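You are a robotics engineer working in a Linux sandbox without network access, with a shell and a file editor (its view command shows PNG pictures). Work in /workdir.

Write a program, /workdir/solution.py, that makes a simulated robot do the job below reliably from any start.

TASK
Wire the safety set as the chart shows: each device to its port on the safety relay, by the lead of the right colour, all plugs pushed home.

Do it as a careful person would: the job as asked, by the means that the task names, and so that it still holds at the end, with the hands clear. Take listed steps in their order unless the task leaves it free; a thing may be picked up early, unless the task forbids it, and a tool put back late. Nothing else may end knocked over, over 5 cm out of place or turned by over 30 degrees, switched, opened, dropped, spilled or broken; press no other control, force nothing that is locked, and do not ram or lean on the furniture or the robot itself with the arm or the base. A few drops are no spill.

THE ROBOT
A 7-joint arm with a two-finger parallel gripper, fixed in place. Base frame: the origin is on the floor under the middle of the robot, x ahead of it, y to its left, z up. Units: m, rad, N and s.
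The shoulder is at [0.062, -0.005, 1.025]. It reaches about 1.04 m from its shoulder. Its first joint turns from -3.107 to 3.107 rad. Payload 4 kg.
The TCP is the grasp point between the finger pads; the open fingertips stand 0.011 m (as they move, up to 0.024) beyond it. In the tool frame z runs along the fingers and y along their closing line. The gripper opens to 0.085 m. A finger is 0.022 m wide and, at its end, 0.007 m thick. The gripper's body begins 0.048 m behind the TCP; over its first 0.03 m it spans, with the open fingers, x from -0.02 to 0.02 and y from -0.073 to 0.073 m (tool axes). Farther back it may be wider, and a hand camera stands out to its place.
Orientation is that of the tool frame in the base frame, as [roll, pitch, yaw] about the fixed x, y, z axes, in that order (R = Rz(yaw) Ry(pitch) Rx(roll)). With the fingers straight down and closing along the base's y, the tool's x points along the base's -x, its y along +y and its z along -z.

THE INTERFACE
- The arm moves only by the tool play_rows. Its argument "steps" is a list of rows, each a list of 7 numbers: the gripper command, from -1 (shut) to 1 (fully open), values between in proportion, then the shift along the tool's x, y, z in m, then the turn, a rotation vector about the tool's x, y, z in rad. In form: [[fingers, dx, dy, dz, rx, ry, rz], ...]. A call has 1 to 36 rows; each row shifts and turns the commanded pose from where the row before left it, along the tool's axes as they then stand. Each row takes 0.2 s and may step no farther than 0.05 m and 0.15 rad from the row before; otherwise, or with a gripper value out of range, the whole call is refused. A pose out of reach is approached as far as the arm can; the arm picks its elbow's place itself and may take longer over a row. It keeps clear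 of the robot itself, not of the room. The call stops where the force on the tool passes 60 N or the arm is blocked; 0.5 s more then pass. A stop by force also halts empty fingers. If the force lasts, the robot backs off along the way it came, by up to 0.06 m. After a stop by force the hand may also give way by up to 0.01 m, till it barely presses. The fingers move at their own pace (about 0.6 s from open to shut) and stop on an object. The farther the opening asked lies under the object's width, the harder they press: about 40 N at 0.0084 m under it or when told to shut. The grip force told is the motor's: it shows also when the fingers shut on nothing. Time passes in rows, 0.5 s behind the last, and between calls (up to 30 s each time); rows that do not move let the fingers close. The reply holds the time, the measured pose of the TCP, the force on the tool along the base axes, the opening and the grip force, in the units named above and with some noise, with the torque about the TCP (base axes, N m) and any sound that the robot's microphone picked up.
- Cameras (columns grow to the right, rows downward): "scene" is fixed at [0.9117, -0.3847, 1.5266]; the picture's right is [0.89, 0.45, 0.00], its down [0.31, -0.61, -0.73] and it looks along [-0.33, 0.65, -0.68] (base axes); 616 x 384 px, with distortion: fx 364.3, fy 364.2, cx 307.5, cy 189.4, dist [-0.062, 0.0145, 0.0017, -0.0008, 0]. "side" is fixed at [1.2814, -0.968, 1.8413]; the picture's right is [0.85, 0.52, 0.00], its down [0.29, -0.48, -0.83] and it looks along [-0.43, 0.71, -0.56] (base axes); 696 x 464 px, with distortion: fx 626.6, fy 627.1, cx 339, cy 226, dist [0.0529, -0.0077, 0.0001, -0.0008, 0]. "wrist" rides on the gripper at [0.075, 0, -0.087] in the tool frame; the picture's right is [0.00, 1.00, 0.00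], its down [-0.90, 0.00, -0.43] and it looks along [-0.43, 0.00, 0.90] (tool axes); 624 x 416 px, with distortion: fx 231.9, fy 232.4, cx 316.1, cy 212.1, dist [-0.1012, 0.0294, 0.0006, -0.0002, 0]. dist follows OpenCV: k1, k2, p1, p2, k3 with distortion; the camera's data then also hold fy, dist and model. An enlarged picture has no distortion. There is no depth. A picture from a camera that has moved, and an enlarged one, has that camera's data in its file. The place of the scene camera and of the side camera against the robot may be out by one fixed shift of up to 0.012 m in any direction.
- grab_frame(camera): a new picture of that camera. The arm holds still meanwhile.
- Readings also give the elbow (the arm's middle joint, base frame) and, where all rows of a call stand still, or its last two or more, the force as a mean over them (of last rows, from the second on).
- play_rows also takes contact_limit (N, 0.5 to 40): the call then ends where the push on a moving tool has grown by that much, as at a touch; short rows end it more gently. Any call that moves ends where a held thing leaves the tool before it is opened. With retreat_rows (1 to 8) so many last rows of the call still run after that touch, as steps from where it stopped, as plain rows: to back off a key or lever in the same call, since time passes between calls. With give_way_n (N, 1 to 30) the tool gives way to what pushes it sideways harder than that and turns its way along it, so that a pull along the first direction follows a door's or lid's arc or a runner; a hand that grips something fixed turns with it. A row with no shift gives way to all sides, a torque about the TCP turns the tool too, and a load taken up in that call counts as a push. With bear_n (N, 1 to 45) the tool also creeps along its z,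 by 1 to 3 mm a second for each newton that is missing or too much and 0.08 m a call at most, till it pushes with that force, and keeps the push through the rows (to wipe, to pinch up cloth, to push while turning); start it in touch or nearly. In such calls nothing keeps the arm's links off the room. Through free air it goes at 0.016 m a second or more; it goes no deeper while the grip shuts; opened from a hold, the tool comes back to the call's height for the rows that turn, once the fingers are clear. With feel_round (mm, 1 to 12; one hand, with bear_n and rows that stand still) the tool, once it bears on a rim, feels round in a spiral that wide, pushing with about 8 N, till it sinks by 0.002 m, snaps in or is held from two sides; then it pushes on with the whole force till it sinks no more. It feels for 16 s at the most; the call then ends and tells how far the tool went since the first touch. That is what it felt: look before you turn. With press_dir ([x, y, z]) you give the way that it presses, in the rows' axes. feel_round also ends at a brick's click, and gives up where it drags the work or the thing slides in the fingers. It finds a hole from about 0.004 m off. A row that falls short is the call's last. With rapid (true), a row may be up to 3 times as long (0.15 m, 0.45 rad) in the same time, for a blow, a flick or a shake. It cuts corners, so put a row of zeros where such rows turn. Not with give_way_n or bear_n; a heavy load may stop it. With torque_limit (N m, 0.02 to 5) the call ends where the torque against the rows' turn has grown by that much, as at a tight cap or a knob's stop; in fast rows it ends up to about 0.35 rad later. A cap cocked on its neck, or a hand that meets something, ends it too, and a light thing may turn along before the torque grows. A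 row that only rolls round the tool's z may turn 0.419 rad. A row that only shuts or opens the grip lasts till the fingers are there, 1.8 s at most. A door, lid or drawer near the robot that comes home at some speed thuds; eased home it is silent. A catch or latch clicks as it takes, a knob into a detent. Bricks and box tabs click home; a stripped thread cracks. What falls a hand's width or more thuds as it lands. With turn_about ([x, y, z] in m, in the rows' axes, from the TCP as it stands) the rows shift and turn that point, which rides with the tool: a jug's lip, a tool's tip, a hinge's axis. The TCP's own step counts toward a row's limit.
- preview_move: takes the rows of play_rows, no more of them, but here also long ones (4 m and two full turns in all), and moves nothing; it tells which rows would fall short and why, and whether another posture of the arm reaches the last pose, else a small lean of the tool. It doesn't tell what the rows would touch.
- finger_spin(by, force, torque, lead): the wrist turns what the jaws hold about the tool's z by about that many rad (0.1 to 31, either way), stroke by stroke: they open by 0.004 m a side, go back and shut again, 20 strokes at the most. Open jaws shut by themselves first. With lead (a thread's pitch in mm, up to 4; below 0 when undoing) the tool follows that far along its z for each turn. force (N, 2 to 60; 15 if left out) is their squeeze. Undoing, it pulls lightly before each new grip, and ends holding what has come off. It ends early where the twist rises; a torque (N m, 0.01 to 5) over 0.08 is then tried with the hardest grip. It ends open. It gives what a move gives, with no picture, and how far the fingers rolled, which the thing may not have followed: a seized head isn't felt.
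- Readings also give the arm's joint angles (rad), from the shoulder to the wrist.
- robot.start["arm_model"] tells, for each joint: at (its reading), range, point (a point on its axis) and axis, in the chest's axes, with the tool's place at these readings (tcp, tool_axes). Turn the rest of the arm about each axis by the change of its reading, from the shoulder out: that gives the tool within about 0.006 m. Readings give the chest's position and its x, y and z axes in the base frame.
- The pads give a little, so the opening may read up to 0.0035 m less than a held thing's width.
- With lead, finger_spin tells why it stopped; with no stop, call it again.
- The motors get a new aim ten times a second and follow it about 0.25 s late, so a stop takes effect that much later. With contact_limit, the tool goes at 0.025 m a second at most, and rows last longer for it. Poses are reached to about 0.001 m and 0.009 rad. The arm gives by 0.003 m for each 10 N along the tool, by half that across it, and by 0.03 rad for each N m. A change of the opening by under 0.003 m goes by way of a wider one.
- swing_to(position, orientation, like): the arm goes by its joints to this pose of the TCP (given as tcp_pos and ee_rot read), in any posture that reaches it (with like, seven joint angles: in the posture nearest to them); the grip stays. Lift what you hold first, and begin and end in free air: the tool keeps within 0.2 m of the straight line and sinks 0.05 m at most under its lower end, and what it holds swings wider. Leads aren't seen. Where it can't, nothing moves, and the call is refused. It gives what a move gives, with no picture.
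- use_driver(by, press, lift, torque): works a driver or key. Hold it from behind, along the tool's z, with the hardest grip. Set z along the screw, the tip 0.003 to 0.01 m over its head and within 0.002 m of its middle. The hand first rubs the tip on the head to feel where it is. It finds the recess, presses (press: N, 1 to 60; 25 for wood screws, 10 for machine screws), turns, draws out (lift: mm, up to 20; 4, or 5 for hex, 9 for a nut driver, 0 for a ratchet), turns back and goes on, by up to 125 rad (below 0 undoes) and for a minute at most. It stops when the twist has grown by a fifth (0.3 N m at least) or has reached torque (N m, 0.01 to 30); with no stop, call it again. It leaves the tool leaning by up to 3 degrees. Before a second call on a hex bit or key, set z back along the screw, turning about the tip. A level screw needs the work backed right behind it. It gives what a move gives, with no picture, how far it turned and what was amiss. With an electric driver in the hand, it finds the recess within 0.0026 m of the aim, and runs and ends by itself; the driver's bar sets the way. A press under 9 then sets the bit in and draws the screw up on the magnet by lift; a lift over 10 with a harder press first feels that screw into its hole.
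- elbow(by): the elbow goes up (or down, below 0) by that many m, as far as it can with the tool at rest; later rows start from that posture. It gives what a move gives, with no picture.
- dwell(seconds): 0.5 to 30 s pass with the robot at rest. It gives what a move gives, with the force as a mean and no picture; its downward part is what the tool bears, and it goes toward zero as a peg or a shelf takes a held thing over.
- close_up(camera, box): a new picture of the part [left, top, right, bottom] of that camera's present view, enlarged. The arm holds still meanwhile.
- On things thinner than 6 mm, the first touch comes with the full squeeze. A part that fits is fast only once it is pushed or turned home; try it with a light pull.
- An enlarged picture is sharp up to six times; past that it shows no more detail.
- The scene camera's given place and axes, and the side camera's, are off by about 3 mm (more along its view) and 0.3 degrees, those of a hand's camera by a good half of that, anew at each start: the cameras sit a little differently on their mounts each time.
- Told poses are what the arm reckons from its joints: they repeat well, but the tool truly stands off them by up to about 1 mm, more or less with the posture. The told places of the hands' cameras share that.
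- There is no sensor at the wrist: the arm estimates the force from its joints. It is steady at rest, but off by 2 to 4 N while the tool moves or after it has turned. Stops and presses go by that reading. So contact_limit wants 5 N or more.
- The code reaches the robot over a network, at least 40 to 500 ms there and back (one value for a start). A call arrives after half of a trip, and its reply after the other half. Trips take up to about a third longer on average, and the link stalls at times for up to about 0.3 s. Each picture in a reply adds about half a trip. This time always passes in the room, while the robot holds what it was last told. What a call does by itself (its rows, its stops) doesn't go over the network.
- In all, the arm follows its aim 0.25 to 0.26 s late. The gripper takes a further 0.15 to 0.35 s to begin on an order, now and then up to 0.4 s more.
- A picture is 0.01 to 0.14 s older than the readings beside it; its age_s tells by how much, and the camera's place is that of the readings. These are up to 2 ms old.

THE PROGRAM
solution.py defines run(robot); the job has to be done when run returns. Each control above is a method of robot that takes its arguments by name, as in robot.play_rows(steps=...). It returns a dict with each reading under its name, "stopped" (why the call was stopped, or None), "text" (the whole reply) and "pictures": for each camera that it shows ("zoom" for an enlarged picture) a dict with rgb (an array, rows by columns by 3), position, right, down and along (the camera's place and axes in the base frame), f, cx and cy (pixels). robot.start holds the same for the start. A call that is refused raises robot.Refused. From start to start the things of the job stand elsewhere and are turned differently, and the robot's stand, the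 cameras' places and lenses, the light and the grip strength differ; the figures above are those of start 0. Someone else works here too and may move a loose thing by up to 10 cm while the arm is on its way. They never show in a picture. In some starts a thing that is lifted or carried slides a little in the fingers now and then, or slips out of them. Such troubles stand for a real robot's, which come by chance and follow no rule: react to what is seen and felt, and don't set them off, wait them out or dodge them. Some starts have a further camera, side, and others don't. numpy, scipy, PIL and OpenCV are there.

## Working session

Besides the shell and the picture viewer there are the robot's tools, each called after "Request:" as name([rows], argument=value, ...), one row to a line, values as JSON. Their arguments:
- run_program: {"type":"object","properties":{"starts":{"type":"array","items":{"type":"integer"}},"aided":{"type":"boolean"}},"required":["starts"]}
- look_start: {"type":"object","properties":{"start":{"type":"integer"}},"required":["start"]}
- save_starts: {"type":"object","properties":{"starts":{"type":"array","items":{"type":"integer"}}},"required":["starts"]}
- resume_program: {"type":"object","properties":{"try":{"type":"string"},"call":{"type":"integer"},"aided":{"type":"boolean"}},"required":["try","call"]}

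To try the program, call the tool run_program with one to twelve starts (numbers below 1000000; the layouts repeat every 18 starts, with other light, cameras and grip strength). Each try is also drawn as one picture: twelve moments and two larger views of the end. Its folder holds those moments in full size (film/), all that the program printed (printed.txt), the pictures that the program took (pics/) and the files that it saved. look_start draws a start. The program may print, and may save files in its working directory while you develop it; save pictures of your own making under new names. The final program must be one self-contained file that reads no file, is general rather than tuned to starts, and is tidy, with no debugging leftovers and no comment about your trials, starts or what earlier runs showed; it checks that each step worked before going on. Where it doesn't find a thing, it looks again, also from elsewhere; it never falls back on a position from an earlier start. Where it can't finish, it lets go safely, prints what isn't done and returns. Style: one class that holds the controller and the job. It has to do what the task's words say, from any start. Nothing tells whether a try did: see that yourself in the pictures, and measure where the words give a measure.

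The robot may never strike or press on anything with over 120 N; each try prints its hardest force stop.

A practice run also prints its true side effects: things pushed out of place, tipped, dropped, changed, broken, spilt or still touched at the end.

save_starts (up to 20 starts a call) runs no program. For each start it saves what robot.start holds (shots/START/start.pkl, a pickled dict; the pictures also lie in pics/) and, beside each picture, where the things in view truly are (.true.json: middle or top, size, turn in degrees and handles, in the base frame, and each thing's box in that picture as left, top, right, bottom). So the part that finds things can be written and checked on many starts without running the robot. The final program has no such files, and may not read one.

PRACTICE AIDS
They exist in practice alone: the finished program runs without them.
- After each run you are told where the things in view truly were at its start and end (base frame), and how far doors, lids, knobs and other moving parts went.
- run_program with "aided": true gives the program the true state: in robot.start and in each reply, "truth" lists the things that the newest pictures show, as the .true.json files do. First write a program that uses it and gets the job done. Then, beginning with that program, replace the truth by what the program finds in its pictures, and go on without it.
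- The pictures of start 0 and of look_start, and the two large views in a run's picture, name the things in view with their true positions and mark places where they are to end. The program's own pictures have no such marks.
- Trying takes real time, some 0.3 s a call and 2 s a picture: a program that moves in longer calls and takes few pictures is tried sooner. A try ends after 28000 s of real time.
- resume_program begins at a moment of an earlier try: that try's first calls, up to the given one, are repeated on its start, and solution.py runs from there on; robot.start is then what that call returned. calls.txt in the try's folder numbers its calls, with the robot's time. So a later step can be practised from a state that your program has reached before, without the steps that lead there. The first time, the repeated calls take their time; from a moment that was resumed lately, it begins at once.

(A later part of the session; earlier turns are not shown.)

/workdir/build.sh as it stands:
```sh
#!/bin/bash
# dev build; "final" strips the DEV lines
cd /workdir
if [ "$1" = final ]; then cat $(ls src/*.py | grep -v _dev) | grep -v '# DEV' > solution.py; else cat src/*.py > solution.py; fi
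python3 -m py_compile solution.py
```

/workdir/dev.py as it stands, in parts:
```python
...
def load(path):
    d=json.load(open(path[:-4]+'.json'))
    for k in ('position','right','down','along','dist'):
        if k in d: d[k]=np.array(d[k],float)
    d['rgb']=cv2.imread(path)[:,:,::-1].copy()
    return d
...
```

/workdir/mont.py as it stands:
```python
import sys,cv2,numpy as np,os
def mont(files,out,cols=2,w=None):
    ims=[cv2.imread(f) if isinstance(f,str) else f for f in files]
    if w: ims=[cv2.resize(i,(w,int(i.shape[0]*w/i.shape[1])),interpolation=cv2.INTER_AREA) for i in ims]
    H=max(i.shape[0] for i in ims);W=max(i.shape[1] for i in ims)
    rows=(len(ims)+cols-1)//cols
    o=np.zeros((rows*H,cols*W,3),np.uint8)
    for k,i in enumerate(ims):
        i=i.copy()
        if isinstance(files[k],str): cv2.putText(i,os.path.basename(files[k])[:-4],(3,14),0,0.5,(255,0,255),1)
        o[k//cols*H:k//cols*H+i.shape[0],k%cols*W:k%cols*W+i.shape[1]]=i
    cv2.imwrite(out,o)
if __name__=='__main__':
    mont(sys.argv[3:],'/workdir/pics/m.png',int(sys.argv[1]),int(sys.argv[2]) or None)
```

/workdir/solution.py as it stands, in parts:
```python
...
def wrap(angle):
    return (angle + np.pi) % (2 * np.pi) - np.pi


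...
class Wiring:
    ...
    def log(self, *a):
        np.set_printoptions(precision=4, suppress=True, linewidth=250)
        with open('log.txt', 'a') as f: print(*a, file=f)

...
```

```bash
cd /workdir && cat src/10_geom.py src/40_leads.py
```

```text
# ---------------------------------------------------------------- geometry

def turn_z(angle):
    return Rotation.from_euler("z", angle).as_matrix()


def heading(yaw, pitch=0.0):
    """Unit vector with the given compass angle and rise."""
    return np.array([np.cos(yaw) * np.cos(pitch), np.sin(yaw) * np.cos(pitch), np.sin(pitch)])


def tool_axes(yaw, swing_x=0.0, swing_y=0.0):
    """Fingers down and hand camera looking towards yaw; then the fingertips swung along x and y by those angles."""
    return Rotation.from_rotvec([swing_y, -swing_x, 0]).as_matrix() @ turn_z(yaw) @ np.diag([-1.0, 1.0, -1.0])


def wrap(angle):
    return (angle + np.pi) % (2 * np.pi) - np.pi


def box_corners(box):
    x0, x1, y0, y1, top = box
    return np.array([[x, y, z] for x in (x0, x1) for y in (y0, y1) for z in (0.0, top)])


def project(view, points):
    """Pixel places of points; NaN for those behind the camera or far outside its field."""
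    q = (np.asarray(points) - view["eye"]) @ view["axes"].T
    depth = np.where(q[..., 2] > 1e-3, q[..., 2], np.nan)
    x, y = q[..., 0] / depth, q[..., 1] / depth
    if "dist" in view:
        k1, k2, p1, p2, k3 = view["dist"]
        r2 = np.where(x * x + y * y < 4.0, x * x + y * y, np.nan)
        k = 1 + r2 * (k1 + r2 * (k2 + r2 * k3))
        x, y = x * k + 2 * p1 * x * y + p2 * (r2 + 2 * x * x), y * k + p1 * (r2 + 2 * y * y) + 2 * p2 * x * y
    return np.stack([view["cx"] + view["f"] * x, view["cy"] + view.get("fy", view["f"]) * y], -1)


def rays(view, pixels):
    """Unit lines of sight through pixels."""
    pixels = np.asarray(pixels, float)
    xy = (pixels - [view["cx"], view["cy"]]) / [view["f"], view.get("fy", view["f"])]
    if "dist" in view:
        xy = cv2.undistortPoints(xy.reshape(-1, 1, 2), np.eye(3), np.array(view["dist"], float)).reshape(xy.shape)
    lines = xy @ view["axes"][:2] + view["axes"][2]
    return lines / np.linalg.norm(lines, axis=-1, keepdims=True)


def on_plane(view, pixels, point, normal=UP):
    lines = rays(view, pixels)
    return view["eye"] + lines * ((np.asarray(point) - view["eye"]) @ normal / (lines @ normal))[..., None]


def sample(view, points, image=None):
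    """The picture (or an image of its size) as it falls on a grid of points; zero outside it."""
    pixels = np.nan_to_num(project(view, points), nan=-9.0).astype(np.float32)
    return cv2.remap(view["rgb"] if image is None else image, pixels[..., 0], pixels[..., 1], cv2.INTER_LINEAR)


def grid(origin, down, right, rows, columns):
    """Points origin + i * down + j * right."""
    i, j = np.mgrid[:rows, :columns]
    return np.asarray(origin) + i[..., None] * np.asarray(down) + j[..., None] * np.asarray(right)


def disc(radius):
    return cv2.getStructuringElement(cv2.MORPH_ELLIPSE, (2 * int(radius) + 1,) * 2)


# ---------------------------------------------------------------- colours

def white_balance(rgb):
    """Channel gains that make the greyish part of a picture grey."""
    pixels = rgb.reshape(-1, 3)[::7].astype(np.float32)
    pixels = pixels[pixels.sum(1) > np.percentile(pixels.sum(1), 40)]
    shares = pixels / pixels.mean(1, keepdims=True)
    greyish = np.ptp(shares, axis=1) < 0.3
    return 1 / np.median(shares[greyish] if greyish.sum() > 100 else shares, axis=0)


def colour_mask(rgb, colour, saturation=0.4):
    hue, sat, value = cv2.split(cv2.cvtColor(rgb, cv2.COLOR_RGB2HSV))
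    low, high = HUES[colour]
    return (((hue - low) % 360 < (high - low) % 360) & (sat > saturation) & (value * sat > 0.05)).astype(np.uint8)


def tint(rgb, colour):
    """How strongly each pixel shows the colour."""
    hue, saturation, value = cv2.split(cv2.cvtColor(rgb, cv2.COLOR_RGB2HSV))
    low, high = HUES[colour]
    half = (high - low) % 360 / 2
    off_hue = np.abs((hue - low - half + 180) % 360 - 180)
    return saturation * value * np.clip((half + 6 - off_hue) / 6, 0, 1)


# ---------------------------------------------------------------- maps of the bench, a cell to the millimetre

def cells(points):
    return (np.asarray(points)[..., :2] - BENCH[::2]) * 1000


def bench_points(height):
    rows, columns = np.round(cells(BENCH[1::2])).astype(int)
    return grid([*BENCH[::2], height], [0.001, 0, 0], [0, 0.001, 0], rows, columns)


def map_at(bench_map, points):
    """The map's values at points; those off the bench get the value at its edge."""
    index = np.clip(np.round(cells(points)).astype(int), 0, np.subtract(bench_map.shape, 1))
    return bench_map[index[..., 0], index[..., 1]]


def fill(bench_map, points, value=1):
    """Marks the area that the points span."""
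    cv2.fillConvexPoly(bench_map, cv2.convexHull(np.round(cells(points)[:, ::-1]).astype(np.int32)), value)


def around(place, yaw, along, across):
    """The points (x, y) at every pair of distances along and across a direction from a place."""
    along, across = (values.ravel() for values in np.meshgrid(along, across))
    cos, sin = np.cos(yaw)[..., None], np.sin(yaw)[..., None]
    return np.asarray(place)[..., None, :2] + np.stack([along * cos - across * sin, along * sin + across * cos], -1)


def lead_maps(view, solids):
    """Where on the bench the view shows each colour, leaving out what the solids cover."""
    picture = cv2.GaussianBlur(sample(view, bench_points(0.006)), (0, 0), 0.8)
    hidden, eye = np.zeros(picture.shape[:2], np.uint8), view["eye"]
    for corners in solids:
        fill(hidden, eye + (corners - eye) * ((eye[2] - 0.006) / np.maximum(eye[2] - corners[:, 2:], 0.02)))
    hidden = cv2.dilate(hidden, disc(5))
    hidden[[*range(6), *range(-6, 0)]] = hidden[:, [*range(6), *range(-6, 0)]] = 1
    maps = {}
    for colour in HUES:
        strength = tint(picture, colour)
        shown = colour_mask(picture, colour, 0.16) & (strength > 0.42 * cv2.dilate(strength, disc(4))) & (1 - hidden)
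        _, labels, stats, _ = cv2.connectedComponentsWithStats(shown)
        maps[colour] = ((stats[labels, cv2.CC_STAT_AREA] > 60) & (labels > 0)).astype(np.uint8)
    return maps


# ---------------------------------------------------------------- plugs and cables

def find_plugs(lead_map):
    """Poses (x, y, z, yaw, pitch) of the plugs in a map: a thick body with a boot behind and bare metal ahead."""
    zones = ((1.0, np.linspace(-0.0115, 0.0115, 7), np.linspace(-0.006, 0.006, 5)),
             (0.5, np.linspace(-0.028, -0.016, 5), [-0.001, 0.001]),
             (-1.0, [0.0175, 0.0195, 0.022], np.linspace(-0.006, 0.006, 5)),
             (-0.3, [-0.022, -0.019], [-0.009, 0.009]),
             (-0.5, np.linspace(-0.012, 0.012, 5), [-0.011, -0.010, 0.010, 0.011]))
    soft = cv2.GaussianBlur(lead_map.astype(np.float32), (0, 0), 1.0)
    labels, count = ndimage.label(cv2.distanceTransform(lead_map, cv2.DIST_L2, 5) > 5.2)
    found = []
    for middle in ndimage.center_of_mass(labels > 0, labels, range(1, count + 1)):
        x, y, yaw = *(np.divide(middle, 1000) + BENCH[::2]), 0.0
        for shift, turns in ((0.002, np.arange(-np.pi, np.pi, 0.2)), (0.0005, np.linspace(-0.15, 0.15, 11))):
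            tries = np.stack(np.meshgrid(x + shift * np.arange(-3, 4), y + shift * np.arange(-3, 4), yaw + turns), -1).reshape(-1, 3)
            scores = sum(weight * map_at(soft, around(tries, tries[:, 2], along, across)).mean(1) for weight, along, across in zones)
            x, y, yaw = tries[np.argmax(scores)]
        found.append((scores.max(), np.array([x, y, PLUG_Z, yaw, 0.0])))
    return [plug for score, plug in found if score > 0.95
            and not any(rival > score and np.linalg.norm(other[:2] - plug[:2]) < 0.016 for rival, other in found)]


def find_cable(lead_map):
    """Poses (x, y, z, yaw, pitch) along the single, fairly straight stretches of cable in a map."""
    depth = cv2.distanceTransform(lead_map, cv2.DIST_L2, 5)
    marked = np.argwhere(lead_map)
    stretches = []
    for cell in np.argwhere((depth >= cv2.dilate(depth, disc(1))) & (depth > 1.3) & (depth < 4.5)):
        if all(np.linalg.norm(cells(stretch) - cell) > 7 for stretch in stretches):
            near = marked[np.linalg.norm(marked - cell, axis=1) < 14]
            spreads, directions = np.linalg.eigh(np.cov(near.T))
            if spreads[0] < 7 and spreads[1] > 45:
                stretches.append(np.array([*(near.mean(0) / 1000 + BENCH[::2]), CABLE_RADIUS, np.arctan2(*directions[::-1, 1]), 0.0]))
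    return stretches


def plug_edges(pose, eye):
    """Lines on a plug that show as edges from the eye: seven round its coloured part, then two across the metal."""
    axis = heading(*pose[3:])
    sight = eye - pose[:3]
    near = sight - (sight @ axis) * axis
    near /= np.linalg.norm(near)
    rim = 135 if (sight + BODY_END * axis) @ axis < 0 else 45
    tip = 0 if (sight - PIN_END * axis) @ axis < 0 else 180
    body, nut, pin = PLUG_RADIUS, NUT_RADIUS - 0.0001, PIN_RADIUS
    right = [((0.011, body, 87), (-0.011, body, 87)), ((-BODY_END, body, 90), (-BODY_END, body, rim)),
             ((-0.018, BOOT_RADII[0], 88), (-0.023, BOOT_RADII[1], 88))]
    ends = (right + [np.multiply(line[::-1], [1, 1, -1]) for line in right]
            + [((at, radius, turn - 55), (at, radius, turn + 55)) for at, radius, turn in ((BODY_END, body, 0), (NUT_END, nut, 0), (PIN_END, pin, tip))])
    along, radius, angle = np.array([np.linspace(*line, 9) for line in ends]).transpose(2, 0, 1)[..., None]
    return pose[:3] + along * axis + radius * (np.cos(np.radians(angle)) * near + np.sin(np.radians(angle)) * np.cross(axis, near))


def fit_plug(view, colour, guess, spread, held=False):
    """The plug pose near the guess whose edges match the picture, and the share of them that do."""
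    scale = view["f"] / ((guess[:3] - view["eye"]) @ view["axes"][2])
    coloured, bright = (cv2.GaussianBlur(image, (0, 0), max(0.7, 0.00015 * scale)) for image in (tint(view["rgb"], colour), view["rgb"].max(2)))
    lines = [1, 2, 4, 5, 6, 7, 8] if held else list(range(9))
    pose = np.array(guess, float)
    for reach in (0.004, 0.0025, 0.0015, 0.0008):
        pixels = project(view, plug_edges(pose, view["eye"])[lines])
        normals = np.gradient(pixels, axis=1)[..., ::-1] * [1, -1]
        normals /= np.linalg.norm(normals, axis=-1, keepdims=True)
        offsets = np.linspace(-reach, reach, 81)
        places = (pixels[..., None, :] + normals[..., None, :] * offsets[:, None] * scale).astype(np.float32)
        slopes = [np.gradient(cv2.remap(coloured if line < 7 else bright, at, None, cv2.INTER_LINEAR, borderMode=cv2.BORDER_REPLICATE), axis=1)
                  for line, at in zip(lines, np.nan_to_num(places))]
        strength = np.array([-slope if line < 7 else np.abs(slope) for line, slope in zip(lines, slopes)])
        strength = ndimage.gaussian_filter1d(strength, 1.0, axis=1) * np.exp(-0.5 * (offsets / reach) ** 2)
        found = pixels + normals * offsets[strength.argmax(2)][..., None] * scale
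        clear = strength.max(2) / (offsets[1] - offsets[0]) > 15

        def misses(p):
            gaps = np.sum((project(view, plug_edges(p, view["eye"])[lines]) - found) * normals, -1)
            return np.nan_to_num(gaps / scale / 0.0003) * clear

        pose = least_squares(lambda p: np.append(np.arcsinh(misses(p)), (p - guess) / spread), pose, x_scale=spread).x
    global DBG; DBG = found, clear, misses(pose)  # DEV
    return pose, np.mean(clear & (np.abs(misses(pose)) < 1.5))


# ---------------------------------------------------------------- room for the hand

def height_map(solids, margin):
    """How high things stand on each cell of the bench, with a margin round them; the bench's rim counts as a wall."""
    heights = np.zeros(bench_points(0).shape[:2], np.float32)
    for corners in sorted(solids, key=lambda corners: corners[:, 2].max()):
        fill(heights, corners, corners[:, 2].max() + margin)
    heights[-1] = heights[:, -1] = 1.0
    return cv2.dilate(heights, disc(1000 * margin))


def hand_points(opening):
    """Points all through the hand, in the tool frame."""
    parts = []
    for x0, x1, half, widens, z0, z1 in HAND_BOXES:
        half += widens * opening / 2
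        spans = [np.linspace(low, high, int((high - low) / 0.012) + 2) for low, high in ((x0, x1), (-half, half), (z0, z1))]
        parts.append(np.stack(np.meshgrid(*spans), -1).reshape(-1, 3))
    return np.concatenate(parts)


def clutter_map(lead_maps):
    """Where anything of the leads lies, the bare metal of their plugs included."""
    clutter = np.zeros(bench_points(0).shape[:2], np.uint8)
    for lead_map in lead_maps:
        clutter |= lead_map
        for plug in find_plugs(lead_map):
            fill(clutter, around(plug, plug[3], [0, NUT_END], [-NUT_RADIUS, NUT_RADIUS]))
            fill(clutter, around(plug, plug[3], [0, PIN_END], [-PIN_RADIUS, PIN_RADIUS]))
    return clutter


def bare_width(own, others, part):
    """How wide the bench is bare across a plug or a stretch of cable, where the fingers would stand."""
    across = np.arange(0.0, 0.04, 0.001)
    along = np.linspace(-1, 1, 14) * (PAD_HALF_WIDTH + 0.002)
    own, others = (sum(map_at(clutter, around(part, part[3], along, side * across)).reshape(len(across), -1).sum(1) for side in (-1, 1))
                   for clutter in (own, others))
    return 2 * np.append(across[others + own * (across > part[2] + 0.005) > 1], across[-1])[0]


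def middle_of(lead_map):
    return np.argwhere(lead_map).mean(0) / 1000 + BENCH[::2]
```

```bash
cd /workdir; cat t15.py; cat dv.py; ls; ls pics | tail -30
```

```text
from dv import *
import json
ims=[]
for st in range(18):
    S=pickle.load(open(f'shots/{st}/start.pkl','rb'))
    class R: start=S
    w=Wiring(R); w.dump=lambda v:0
    T={}
    for f in glob.glob(f'shots/{st}/pics/*.true.json'):
        d=json.load(open(f)); d=d['things'] if isinstance(d,dict) else d
        for t in d: T[(t['name'],tuple(t.get('centre',())))]=t
    cam='side' if 'side' in S['pictures'] and 0 else 'scene'
    o=relay_outline(w.view(S['pictures']['scene'],'scene'),0.74+RACK_TOP)
    m,_,al=o; f=al+np.pi/2 if abs(wrap(al+np.pi/2-w.bearing(m)))<np.pi/2 else al-np.pi/2
    w.shift_frame(m-RELAY_DEPTH/2*heading(f)-RACK_TOP*UP,f)
    v=w.view(S['pictures'][cam],cam)
    pts=grid([0.3,0.62,0.004],[-0.002,0,0],[0,-0.002,0],280,650)
    im=bgr(sample(v,pts)*1.2,f'{st} sh {w.shoulder()[:2].round(2)}')
    ims.append(im)
show(ims,3,650)
import pickle, glob, os, sys, cv2, numpy as np
np.set_printoptions(precision=4, suppress=True, linewidth=200)
from solution import *
from mont import mont
def rd(n): return '/workdir/runs/%03d_start%d' % n if isinstance(n, tuple) else glob.glob(f'/workdir/runs/{n:03d}_*')[0]
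def lv(run, k):
    v = pickle.load(open(f'{rd(run)}/v{k:03d}.pkl', 'rb'))
    v['rgb'] = cv2.imdecode(v['rgb'], 1).astype(np.float32) / 240
    return v
def bgr(im, text=None):
    im = np.ascontiguousarray(np.clip(im[..., ::-1] * 255, 0, 255).astype(np.uint8))
    if text is not None: cv2.putText(im, str(text), (3, 14), 0, 0.5, (255, 0, 255), 1)
    return im
def show(ims, cols=3, w=None): mont(ims, '/workdir/pics/m.png', cols, w)
def draw_fit(v,pose,text=None):
    import solution
    im=bgr(v['rgb'],text)
    for L in project(v,plug_edges(pose,v['eye'])):
        cv2.polylines(im,[np.round(np.nan_to_num(L)*8).astype(np.int32)],False,(0,255,0),1,cv2.LINE_AA,3)
    f,c,m=solution.DBG
    for p,k in zip(f.reshape(-1,2),c.ravel()):
        if np.isfinite(p).all(): cv2.circle(im,tuple(np.round(p).astype(int).tolist()),1,(255,0,255) if k else (255,255,0),-1)
    return im
COL=dict(red=(0,0,255),orange=(0,140,255),yellow=(0,230,230),green=(0,180,0),blue=(255,80,0))
def draw_map(v,solids,text=None,cable=True):
    im=bgr(sample(v,bench_points(0.006))*0.7+0.2)
    maps=lead_maps(v,solids)
    px=lambda p:tuple(np.round(cells(p)[::-1]).astype(int).tolist())
    for c,m in maps.items():
        im[m>0]=COL[c]
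    for c,m in maps.items():
        for p in find_plugs(m): cv2.arrowedLine(im,px(p[:3]-.014*heading(p[3])),px(p[:3]+.036*heading(p[3])),(0,0,0),2)
        if cable:
          for p in find_cable(m): cv2.line(im,px(p[:3]-.004*heading(p[3]+1.57)),px(p[:3]+.004*heading(p[3]+1.57)),(0,0,0),1)
    im=np.ascontiguousarray(im[::-1,::-1])
    if text is not None: cv2.putText(im, str(text), (3, 24), 0, 0.8, (255, 0, 255), 2)
    return im
if __name__ == '__main__':
    run = eval(sys.argv[1]); show([bgr(lv(run, int(k))['rgb'], k) for k in sys.argv[4:]], int(sys.argv[2]), int(sys.argv[3]) or None)
__pycache__
base.py
build.sh
dev.py
dv.py
e1.py
mkexp.py
mont.py
pics
runs
shots
solution.py
src
start0
t1.py
t10.py
t11.py
t12.py
t13.py
t14.py
t15.py
t2.py
t3.py
t4.py
t5.py
t6.py
t7.py
t8.py
t9.py
m.png
m_scene0.png
m_scene1.png
m_scene2.png
m_side0.png
m_side1.png
m_side2.png
m_wrist0.png
m_wrist1.png
m_wrist2.png
```

```bash
cd /workdir && ./build.sh && python3 t15.py && python3 -c "
import cv2; im=cv2.imread('pics/m.png'); print(im.shape)"
```

```text
(1680, 1950, 3)
```

View /workdir/pics/m.png

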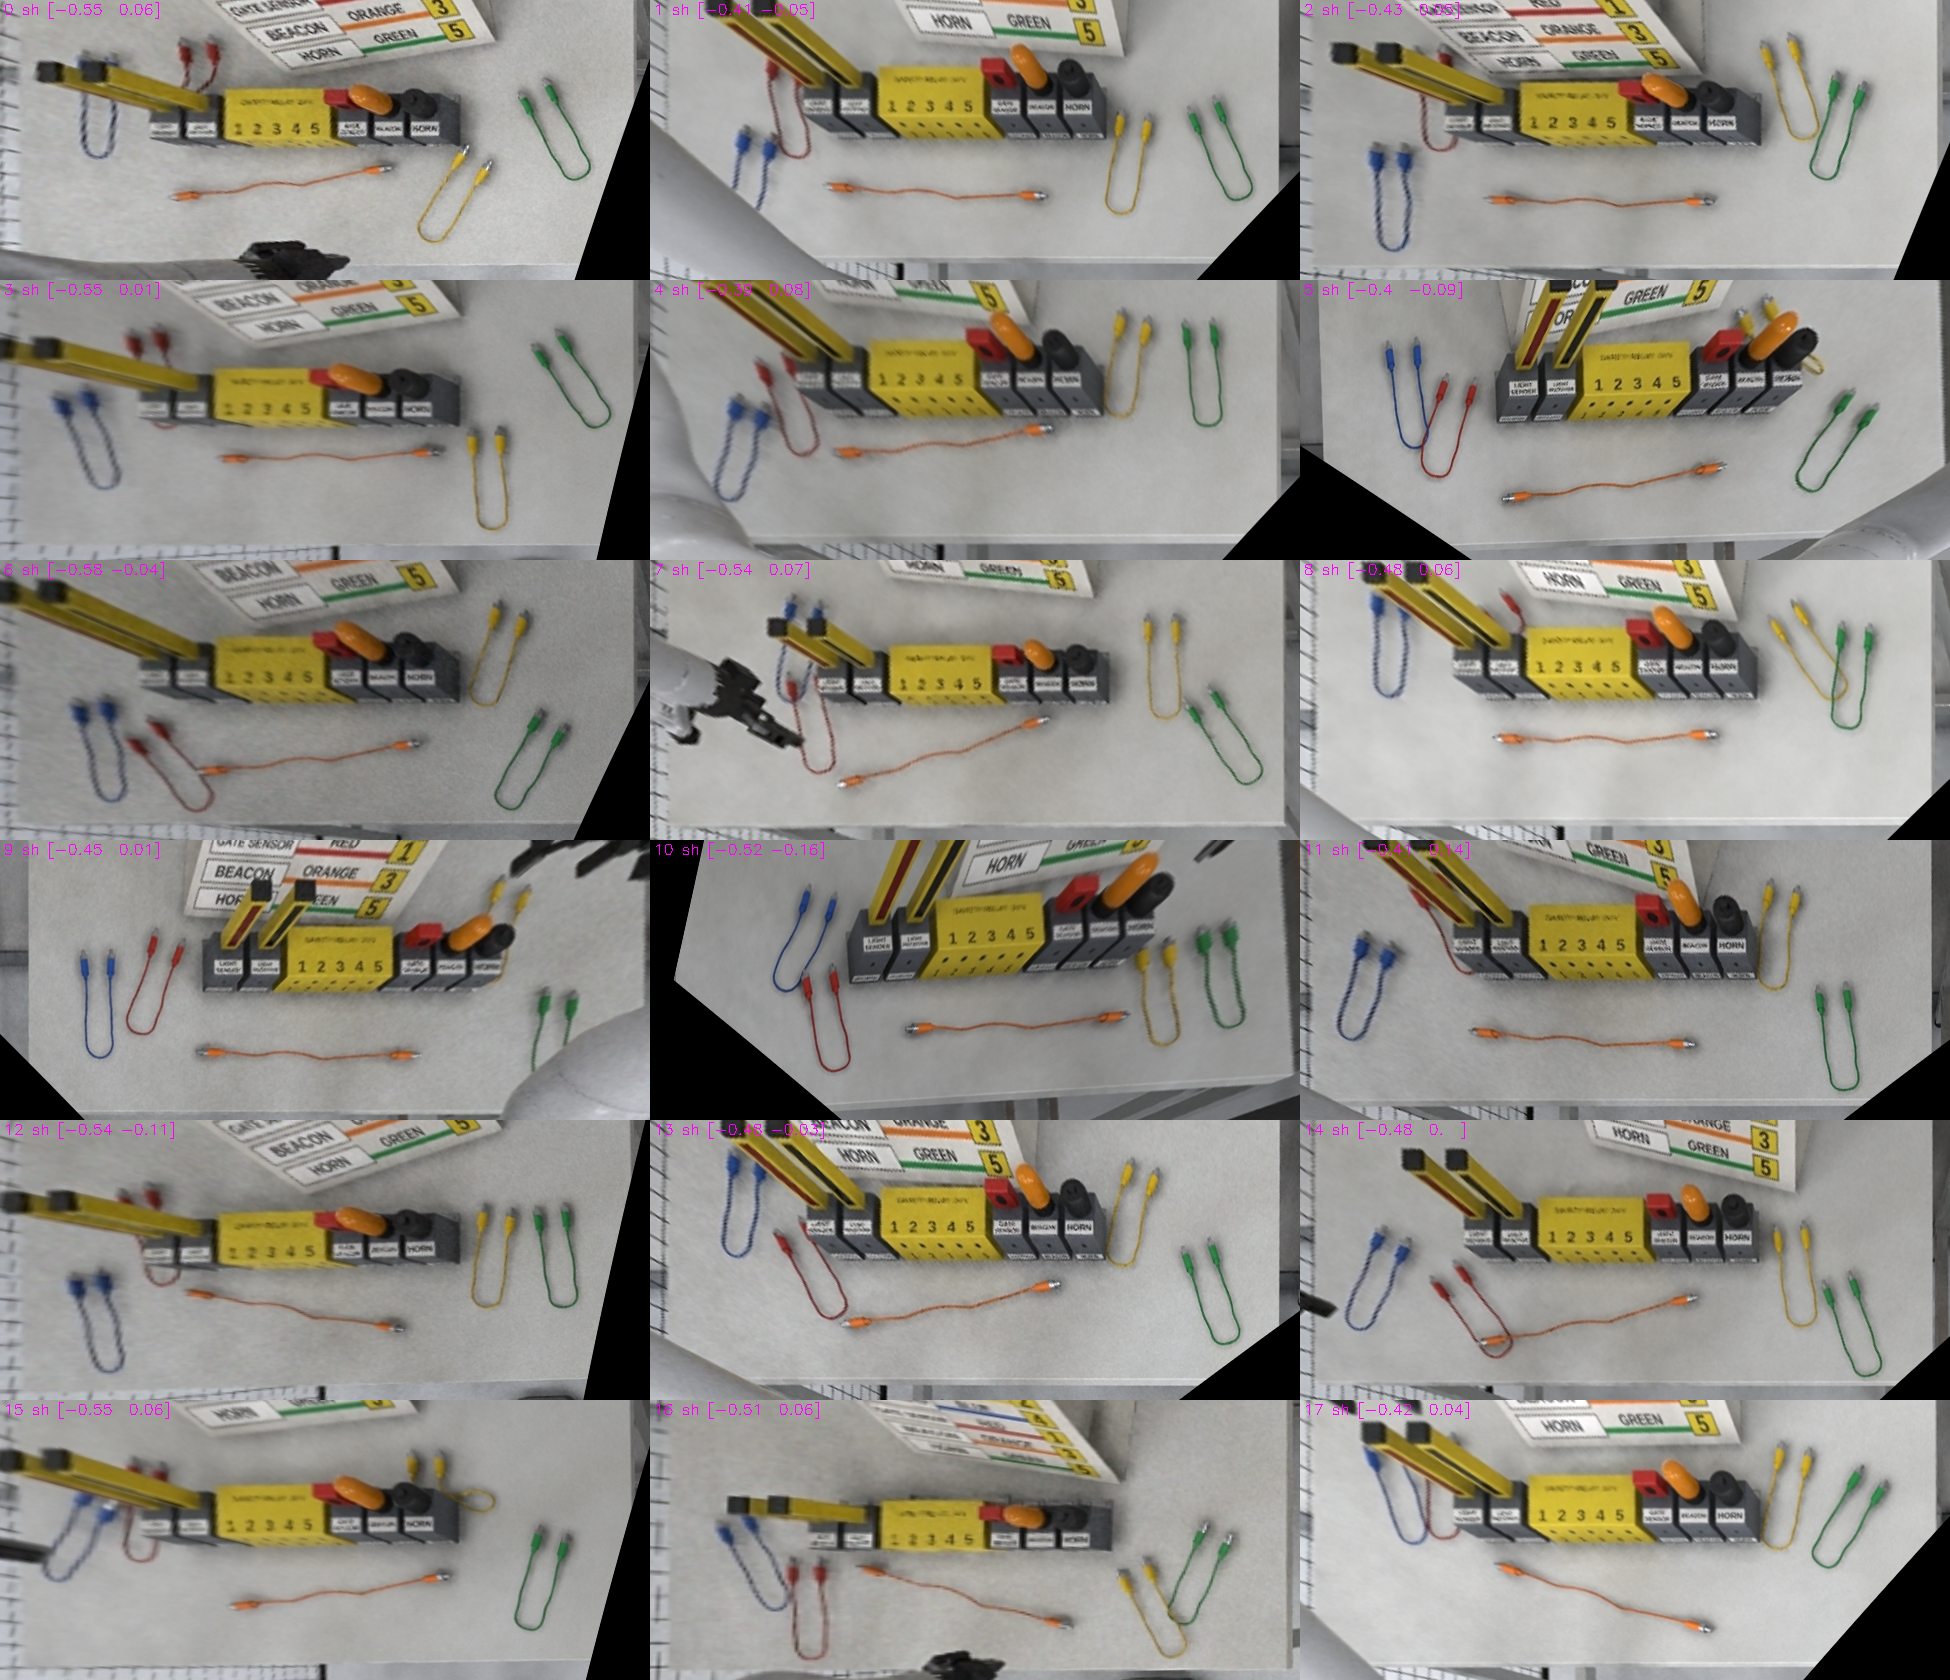

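```bash
cd /workdir && grep -A3 'pick green' runs/020_start15/log.txt | cut -c1-420; echo; grep -A12 'pick red' runs/020_start15/log.txt | cut -c1-330; echo; grep -A10 'pick yellow' runs/020_start9/log.txt | cut -c1-330; tail -3 runs/020_start3/log.txt | cut -c1-300; python3 -c "
import pickle; S=pickle.load(open('shots/0/start.pkl','rb')); print(S['arm_model']['range'])"; cat build.sh
```

```text
pick green [-0.1281 -0.4813  0.0021  2.7087  0.    ] 0.028 0.0 0.0
  . 34 167.3 [-0.1263 -0.4785  0.3109] err [  1.8   2.8 246.8] ang [ 2.412  0.076 -0.091] F [ 0.6 -2.8  3.4] gap 0.0284 J [-0.2  1.1 -1.7  0.4 -1.6 -1.9  3.1] out of reach, approached as far as the arm can: row 27 (row 27: joint 7 at its end (1 is at the shoulder); short by 0.002 m and 0.122 rad) stops so far: 1
  . 34 173.0 [ 0.0432 -0.2923  0.3101] err [-0.1  0.5  0.1] ang [-0.513  0.172 -0.104] F [-1.1  0.6 -1.5] gap 0.0284 J [ 0.   1.1 -1.6  0.5 -1.7 -1.8 -0.3] stops so far: 1
  drift yellow [0. 0.] 1.9000000000000057

pick red [ 0.14    0.2877  0.0078 -0.1716  0.    ] 0.028 0.1 0.0
  . 27 128.9 [0.138  0.2879 0.0654] err [-0.2 -0.2  0. ] ang [-0.173  0.098 -0.019] F [-1.8  1.6 -4. ] gap 0.0284 J [ 1.   1.3 -0.8  0.5 -2.3 -1.4 -0.7]
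  fit 28 [ 0.1393  0.2881  0.0062 -0.1801  0.1413] 0.9135802469135802
  . 28 131.0 [0.1371 0.2892 0.0429] err [ 0.   0.7 -0.5] ang [-0.181  0.101 -0.018] F [-0.9  1.1 -3.9] gap 0.0284 J [ 1.   1.3 -0.8  0.5 -2.3 -1.4 -0.8]
  . 28 132.7 [0.1374 0.2886 0.026 ] err [0.3 0.2 0.6] ang [-0.181  0.101 -0.018] F [-3.1  1.   1.2] gap 0.0284 J [ 1.   1.4 -0.8  0.5 -2.3 -1.3 -0.8]
  . 28 134.8 [0.1374 0.2886 0.026 ] err [0. 0. 0.] ang [-0.182  0.093 -0.015] F [-1.8 -1.3  0.8] gap 0.0149 J [ 1.   1.4 -0.8  0.5 -2.3 -1.4 -0.8]
  . 28 137.5 [0.1146 0.2872 0.0806] err [244.6 198.5  45.6] ang [-0.312  0.038  0.06 ] F [ 40.2 -12.9  10.3] gap 0.0149 J [ 0.9  1.3 -0.8  0.6 -2.4 -1.4 -0.9] stops so far: 1 stopped in row 10: the arm was blocked (hand on something outside); the commanded pose is now the measured one
  . 28 139.4 [0.1255 0.2793 0.0915] err [11.  -7.8 10.9] ang [-0.41   0.111  0.092] F [ 4.7  2.4 -2.1] gap 0.0281 J [ 0.9  1.2 -0.8  0.7 -2.4 -1.3 -1. ] stops so far: 1
  . 28 140.9 [0.123  0.2795 0.1928] err [-2.5  0.2  1.3] ang [-0.418  0.117  0.09 ] F [-1.8  0.5 -1.1] gap 0.0284 J [ 0.9  1.1 -0.9  0.5 -2.4 -1.5 -0.9] stops so far: 1
W 29 140.9 red V2 [0.123 0.28  0.193] [  0.181   0.332   0.008 -24.999] [  0.138   0.264   0.008 -35.999]
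W 30 144.5 red V2 [0.123 0.279 0.193] [  0.199   0.321   0.008 -29.999] [  0.157   0.255   0.008 -36.999]
W 31 148.0 red V2 [0.123 0.279 0.193] [  0.213   0.305   0.008 -27.999] [  0.17    0.241   0.008 -36.999]
W 32 151.5 red V2 [0.123 0.279 0.193] [  0.23    0.293   0.008 -28.999] [  0.183   0.228   0.008 -37.999]

pick yellow [ 0.2    -0.3496  0.0078 -0.3416  0.    ] 0.028 0.1 0.0
  . 41 210.4 [ 0.1986 -0.3502  0.0655] err [ 0.3 -1.2  0.1] ang [-0.344  0.096 -0.036] F [ 4.6 -2.3  0.4] gap 0.0285 J [-0.7  1.4 -1.2  0.4 -2.  -1.5  0. ]
  fit 42 [ 0.1978 -0.3487  0.0082 -0.3595  0.0206] 1.0
  . 42 212.1 [ 0.1959 -0.3476  0.0436] err [0.2 0.3 0.2] ang [-0.364  0.09  -0.033] F [ 3.1 -2.1 -0.2] gap 0.0285 J [-0.7  1.4 -1.2  0.4 -2.  -1.5 -0. ]
  . 42 213.7 [ 0.1956 -0.3479  0.0252] err [-0.1  0.  -0.2] ang [-0.355  0.096 -0.037] F [0.7 0.3 1. ] gap 0.0285 J [-0.7  1.4 -1.2  0.5 -2.  -1.4 -0.1]
  . 42 215.5 [ 0.1958 -0.3477  0.0257] err [0.2 0.2 0.5] ang [-0.355  0.096 -0.036] F [2.  1.4 2.8] gap 0.0147 J [-0.7  1.4 -1.2  0.5 -2.  -1.4 -0.1]
  . 42 219.9 [ 0.0962 -0.2839  0.0939] err None ang [ 0.564  0.233 -0.03 ] F [5.5 0.4 0.3] gap 0.0152 J [-1.1  1.2 -1.3  1.4 -1.9 -1.2  0.4] stops so far: 1 stopped in row 20: the arm was blocked (hand on something outside); the commanded pose is now the measured one
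  . 42 221.7 [ 0.0976 -0.2846  0.0949] err [ 1.4 -0.7  1. ] ang [ 0.562  0.234 -0.03 ] F [ 9.5 -2.9  1.8] gap 0.0285 J [-1.1  1.2 -1.3  1.3 -1.9 -1.2  0.4] stops so far: 1
  . 42 223.1 [ 0.0963 -0.2833  0.1934] err [-1.3  1.3 -1.5] ang [ 0.56   0.227 -0.026] F [ 2.6 -0.6  2.9] gap 0.0285 J [-1.1  1.1 -1.4  1.2 -2.  -1.4  0.5] stops so far: 1
W 43 223.1 yellow V2 [ 0.096 -0.283  0.193] [  0.132  -0.305   0.008 -94.007] [   0.21    -0.414    0.008 -176.007]
W 44 226.4 yellow V2 [ 0.096 -0.283  0.193] [  0.136  -0.296   0.008 -90.007] [   0.221   -0.393    0.008 -169.007]
W 45 239.9 yellow V1 [-0.2   -0.341  0.134] [ -0.081  -0.238   0.009 -97.971] [  -0.029   -0.29     0.009 -171.971]
W 46 243.5 yellow V1 [-0.2   -0.341  0.134] [ -0.081  -0.238   0.009 -97.971] [  -0.029   -0.29     0.009 -171.971]
  . 46 250.7 [ 0.0147 -0.0602  0.3099] err [ 0.2  0.  -0.1] ang [-0.097 -0.003 -0.001] F [ -0.2 -11.4  -0.6] gap 0.0285 J [ 0.3  0.9 -1.1  0.9 -2.4 -1.7 -0.4]
[[-3.05433, 3.05433], [-2.19911, 2.19911], [-3.05433, 3.05433], [0.03491, 2.53073], [-3.05433, 3.05433], [-2.04204, 2.04204], [-3.05433, 3.05433]]
#!/bin/bash
# dev build; "final" strips the DEV lines
cd /workdir
if [ "$1" = final ]; then cat $(ls src/*.py | grep -v _dev) | grep -v '# DEV' > solution.py; else cat src/*.py > solution.py; fi
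python3 -m py_compile solution.py
```

```bash
cd /workdir && python3 - <<'E'
import re,glob,numpy as np,pickle
from solution import *
rows=[]
for d in glob.glob('runs/020_*')+glob.glob('runs/016_*'):
    st=[];f=open(d+'/states.pkl','rb')
    try:
        while 1: st.append(pickle.load(f))
    except EOFError: pass
    S=pickle.load(open(d+'/start.pkl','rb'))
    s=st[-1][1]; sh=(np.add(S["chest position"], [*S["arm_model"]["point"][0][:2], 0]) - s['origin']) @ s['axes']
    for l in open(d+'/log.txt'):
        m=re.match(r'  \. \d+ ([\d.]+) \[(.*?)\] err.*?ang \[(.*?)\] F.*?J \[(.*?)\]',l)
        if m and float(m[1])>75:
            p,a,J=[np.array(m[i].split(),float) for i in (2,3,4)]
            b=np.arctan2(*(p-sh)[1::-1])
            rows.append((wrap(a[0]-b),J[6],J[2],J[4],p[2],np.hypot(*a[1:]),'out of reach' in l,np.linalg.norm((p-sh)[:2])))
R=np.array(rows)
for lo in np.arange(-3.2,3.2,0.4):
    k=(R[:,0]>=lo)&(R[:,0]<lo+.4)
    if k.any(): print(round(lo,1),k.sum(),'j7+yaw',np.round(np.percentile(wrap(R[k,1]+R[k,0]),[0,10,50,90,100]),2),'j7',R[k,1].min(),R[k,1].max(),'oor',int(R[k,6].sum()))
print(R[R[:,6]>0].round(2))
E
```

```text
Traceback (most recent call last):
  File "<stdin>", line 5, in <module>
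FileNotFoundError: [Errno 2] No such file or directory: 'runs/016_start3/states.pkl'
```

```bash
cd /workdir && python3 - <<'E'
import re,glob,numpy as np,pickle
from solution import *
rows=[]
for d in glob.glob('runs/020_*')+glob.glob('runs/016_*'):
    v=pickle.load(open(sorted(glob.glob(d+'/v*.pkl'))[-1],'rb')); sh=v['shoulder']
    for l in open(d+'/log.txt'):
        m=re.match(r'  \. \d+ ([\d.]+) \[(.*?)\] err.*?ang \[(.*?)\] F.*?J \[(.*?)\]',l)
        if m and float(m[1])>75:
            p,a,J=[np.array(m[i].split(),float) for i in (2,3,4)]
            b=np.arctan2(*(p-sh)[1::-1])
            rows.append((wrap(a[0]-b),J[6],J[2],J[4],p[2],np.hypot(*a[1:]),'out of reach' in l,np.linalg.norm((p-sh)[:2]),J[3],J[5]))
R=np.array(rows)
for lo in np.arange(0.25,0.95,0.1):
  for z0,z1 in ((0,.15),(.15,.6)):
    k=(R[:,7]>=lo)&(R[:,7]<lo+.1)&(R[:,4]>z0)&(R[:,4]<z1)
    if k.any(): print(round(lo,2),z0,k.sum(),'middle',np.round(np.percentile(wrap(R[k,0]-R[k,1]),[0,10,50,90,100]),2),'j3',np.round(np.percentile(R[k,2],[0,50,100]),1),'j5',np.round(np.percentile(R[k,3],[0,50,100]),1),'j6',R[k,9].min())
print(R[R[:,6]>0].round(2))
E
```

```text
0.25 0 21 middle [0.46 0.57 0.67 1.25 1.26] j3 [-1.4 -0.6 -0.4] j5 [-2.7 -2.4 -1.8] j6 -1.1
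0.25 0.15 3 middle [0.08 0.1  0.18 0.31 0.35] j3 [-1.9 -1.2 -0.9] j5 [-3.  -3.  -2.9] j6 -1.8
0.35 0 296 middle [0.33 0.5  0.84 1.05 1.28] j3 [-1.6 -1.  -0.3] j5 [-2.8 -2.2 -1.8] j6 -1.5
0.35 0.15 61 middle [0.09 0.18 0.31 0.55 0.7 ] j3 [-1.6 -1.1 -0.5] j5 [-3.  -2.8 -2.5] j6 -1.9
0.45 0 301 middle [0.26 0.42 0.59 0.78 0.98] j3 [-1.4 -0.8 -0.3] j5 [-2.8 -2.4 -1.8] j6 -1.4
0.45 0.15 129 middle [0.17 0.24 0.4  0.5  0.61] j3 [-1.5 -1.  -0.5] j5 [-2.9 -2.6 -2.2] j6 -2.0
0.55 0 102 middle [0.22 0.34 0.57 0.71 0.8 ] j3 [-1.9 -0.9 -0.5] j5 [-2.7 -2.3 -1.8] j6 -1.5
0.55 0.15 125 middle [0.1  0.2  0.3  0.33 0.6 ] j3 [-1.5 -1.  -0.5] j5 [-2.8 -2.4 -1.8] j6 -2.0
0.65 0 87 middle [0.08 0.19 0.33 0.44 0.5 ] j3 [-1.2 -0.9 -0.4] j5 [-2.7 -2.2 -1.9] j6 -1.6
0.65 0.15 43 middle [0.09 0.19 0.2  0.3  0.3 ] j3 [-1.7 -0.9 -0.6] j5 [-2.6 -2.4 -1.6] j6 -1.9
0.75 0 16 middle [0.05 0.05 0.14 0.32 0.32] j3 [-1.9 -0.8 -0.4] j5 [-2.5 -2.3 -1.8] j6 -1.4
0.75 0.15 1 middle [0.06 0.06 0.06 0.06 0.06] j3 [-1.9 -1.9 -1.9] j5 [-1.9 -1.9 -1.9] j6 -1.6
[[-2.99  3.1  -1.7  -1.6   0.31  0.12  1.    0.68  0.4  -1.9 ]]
```

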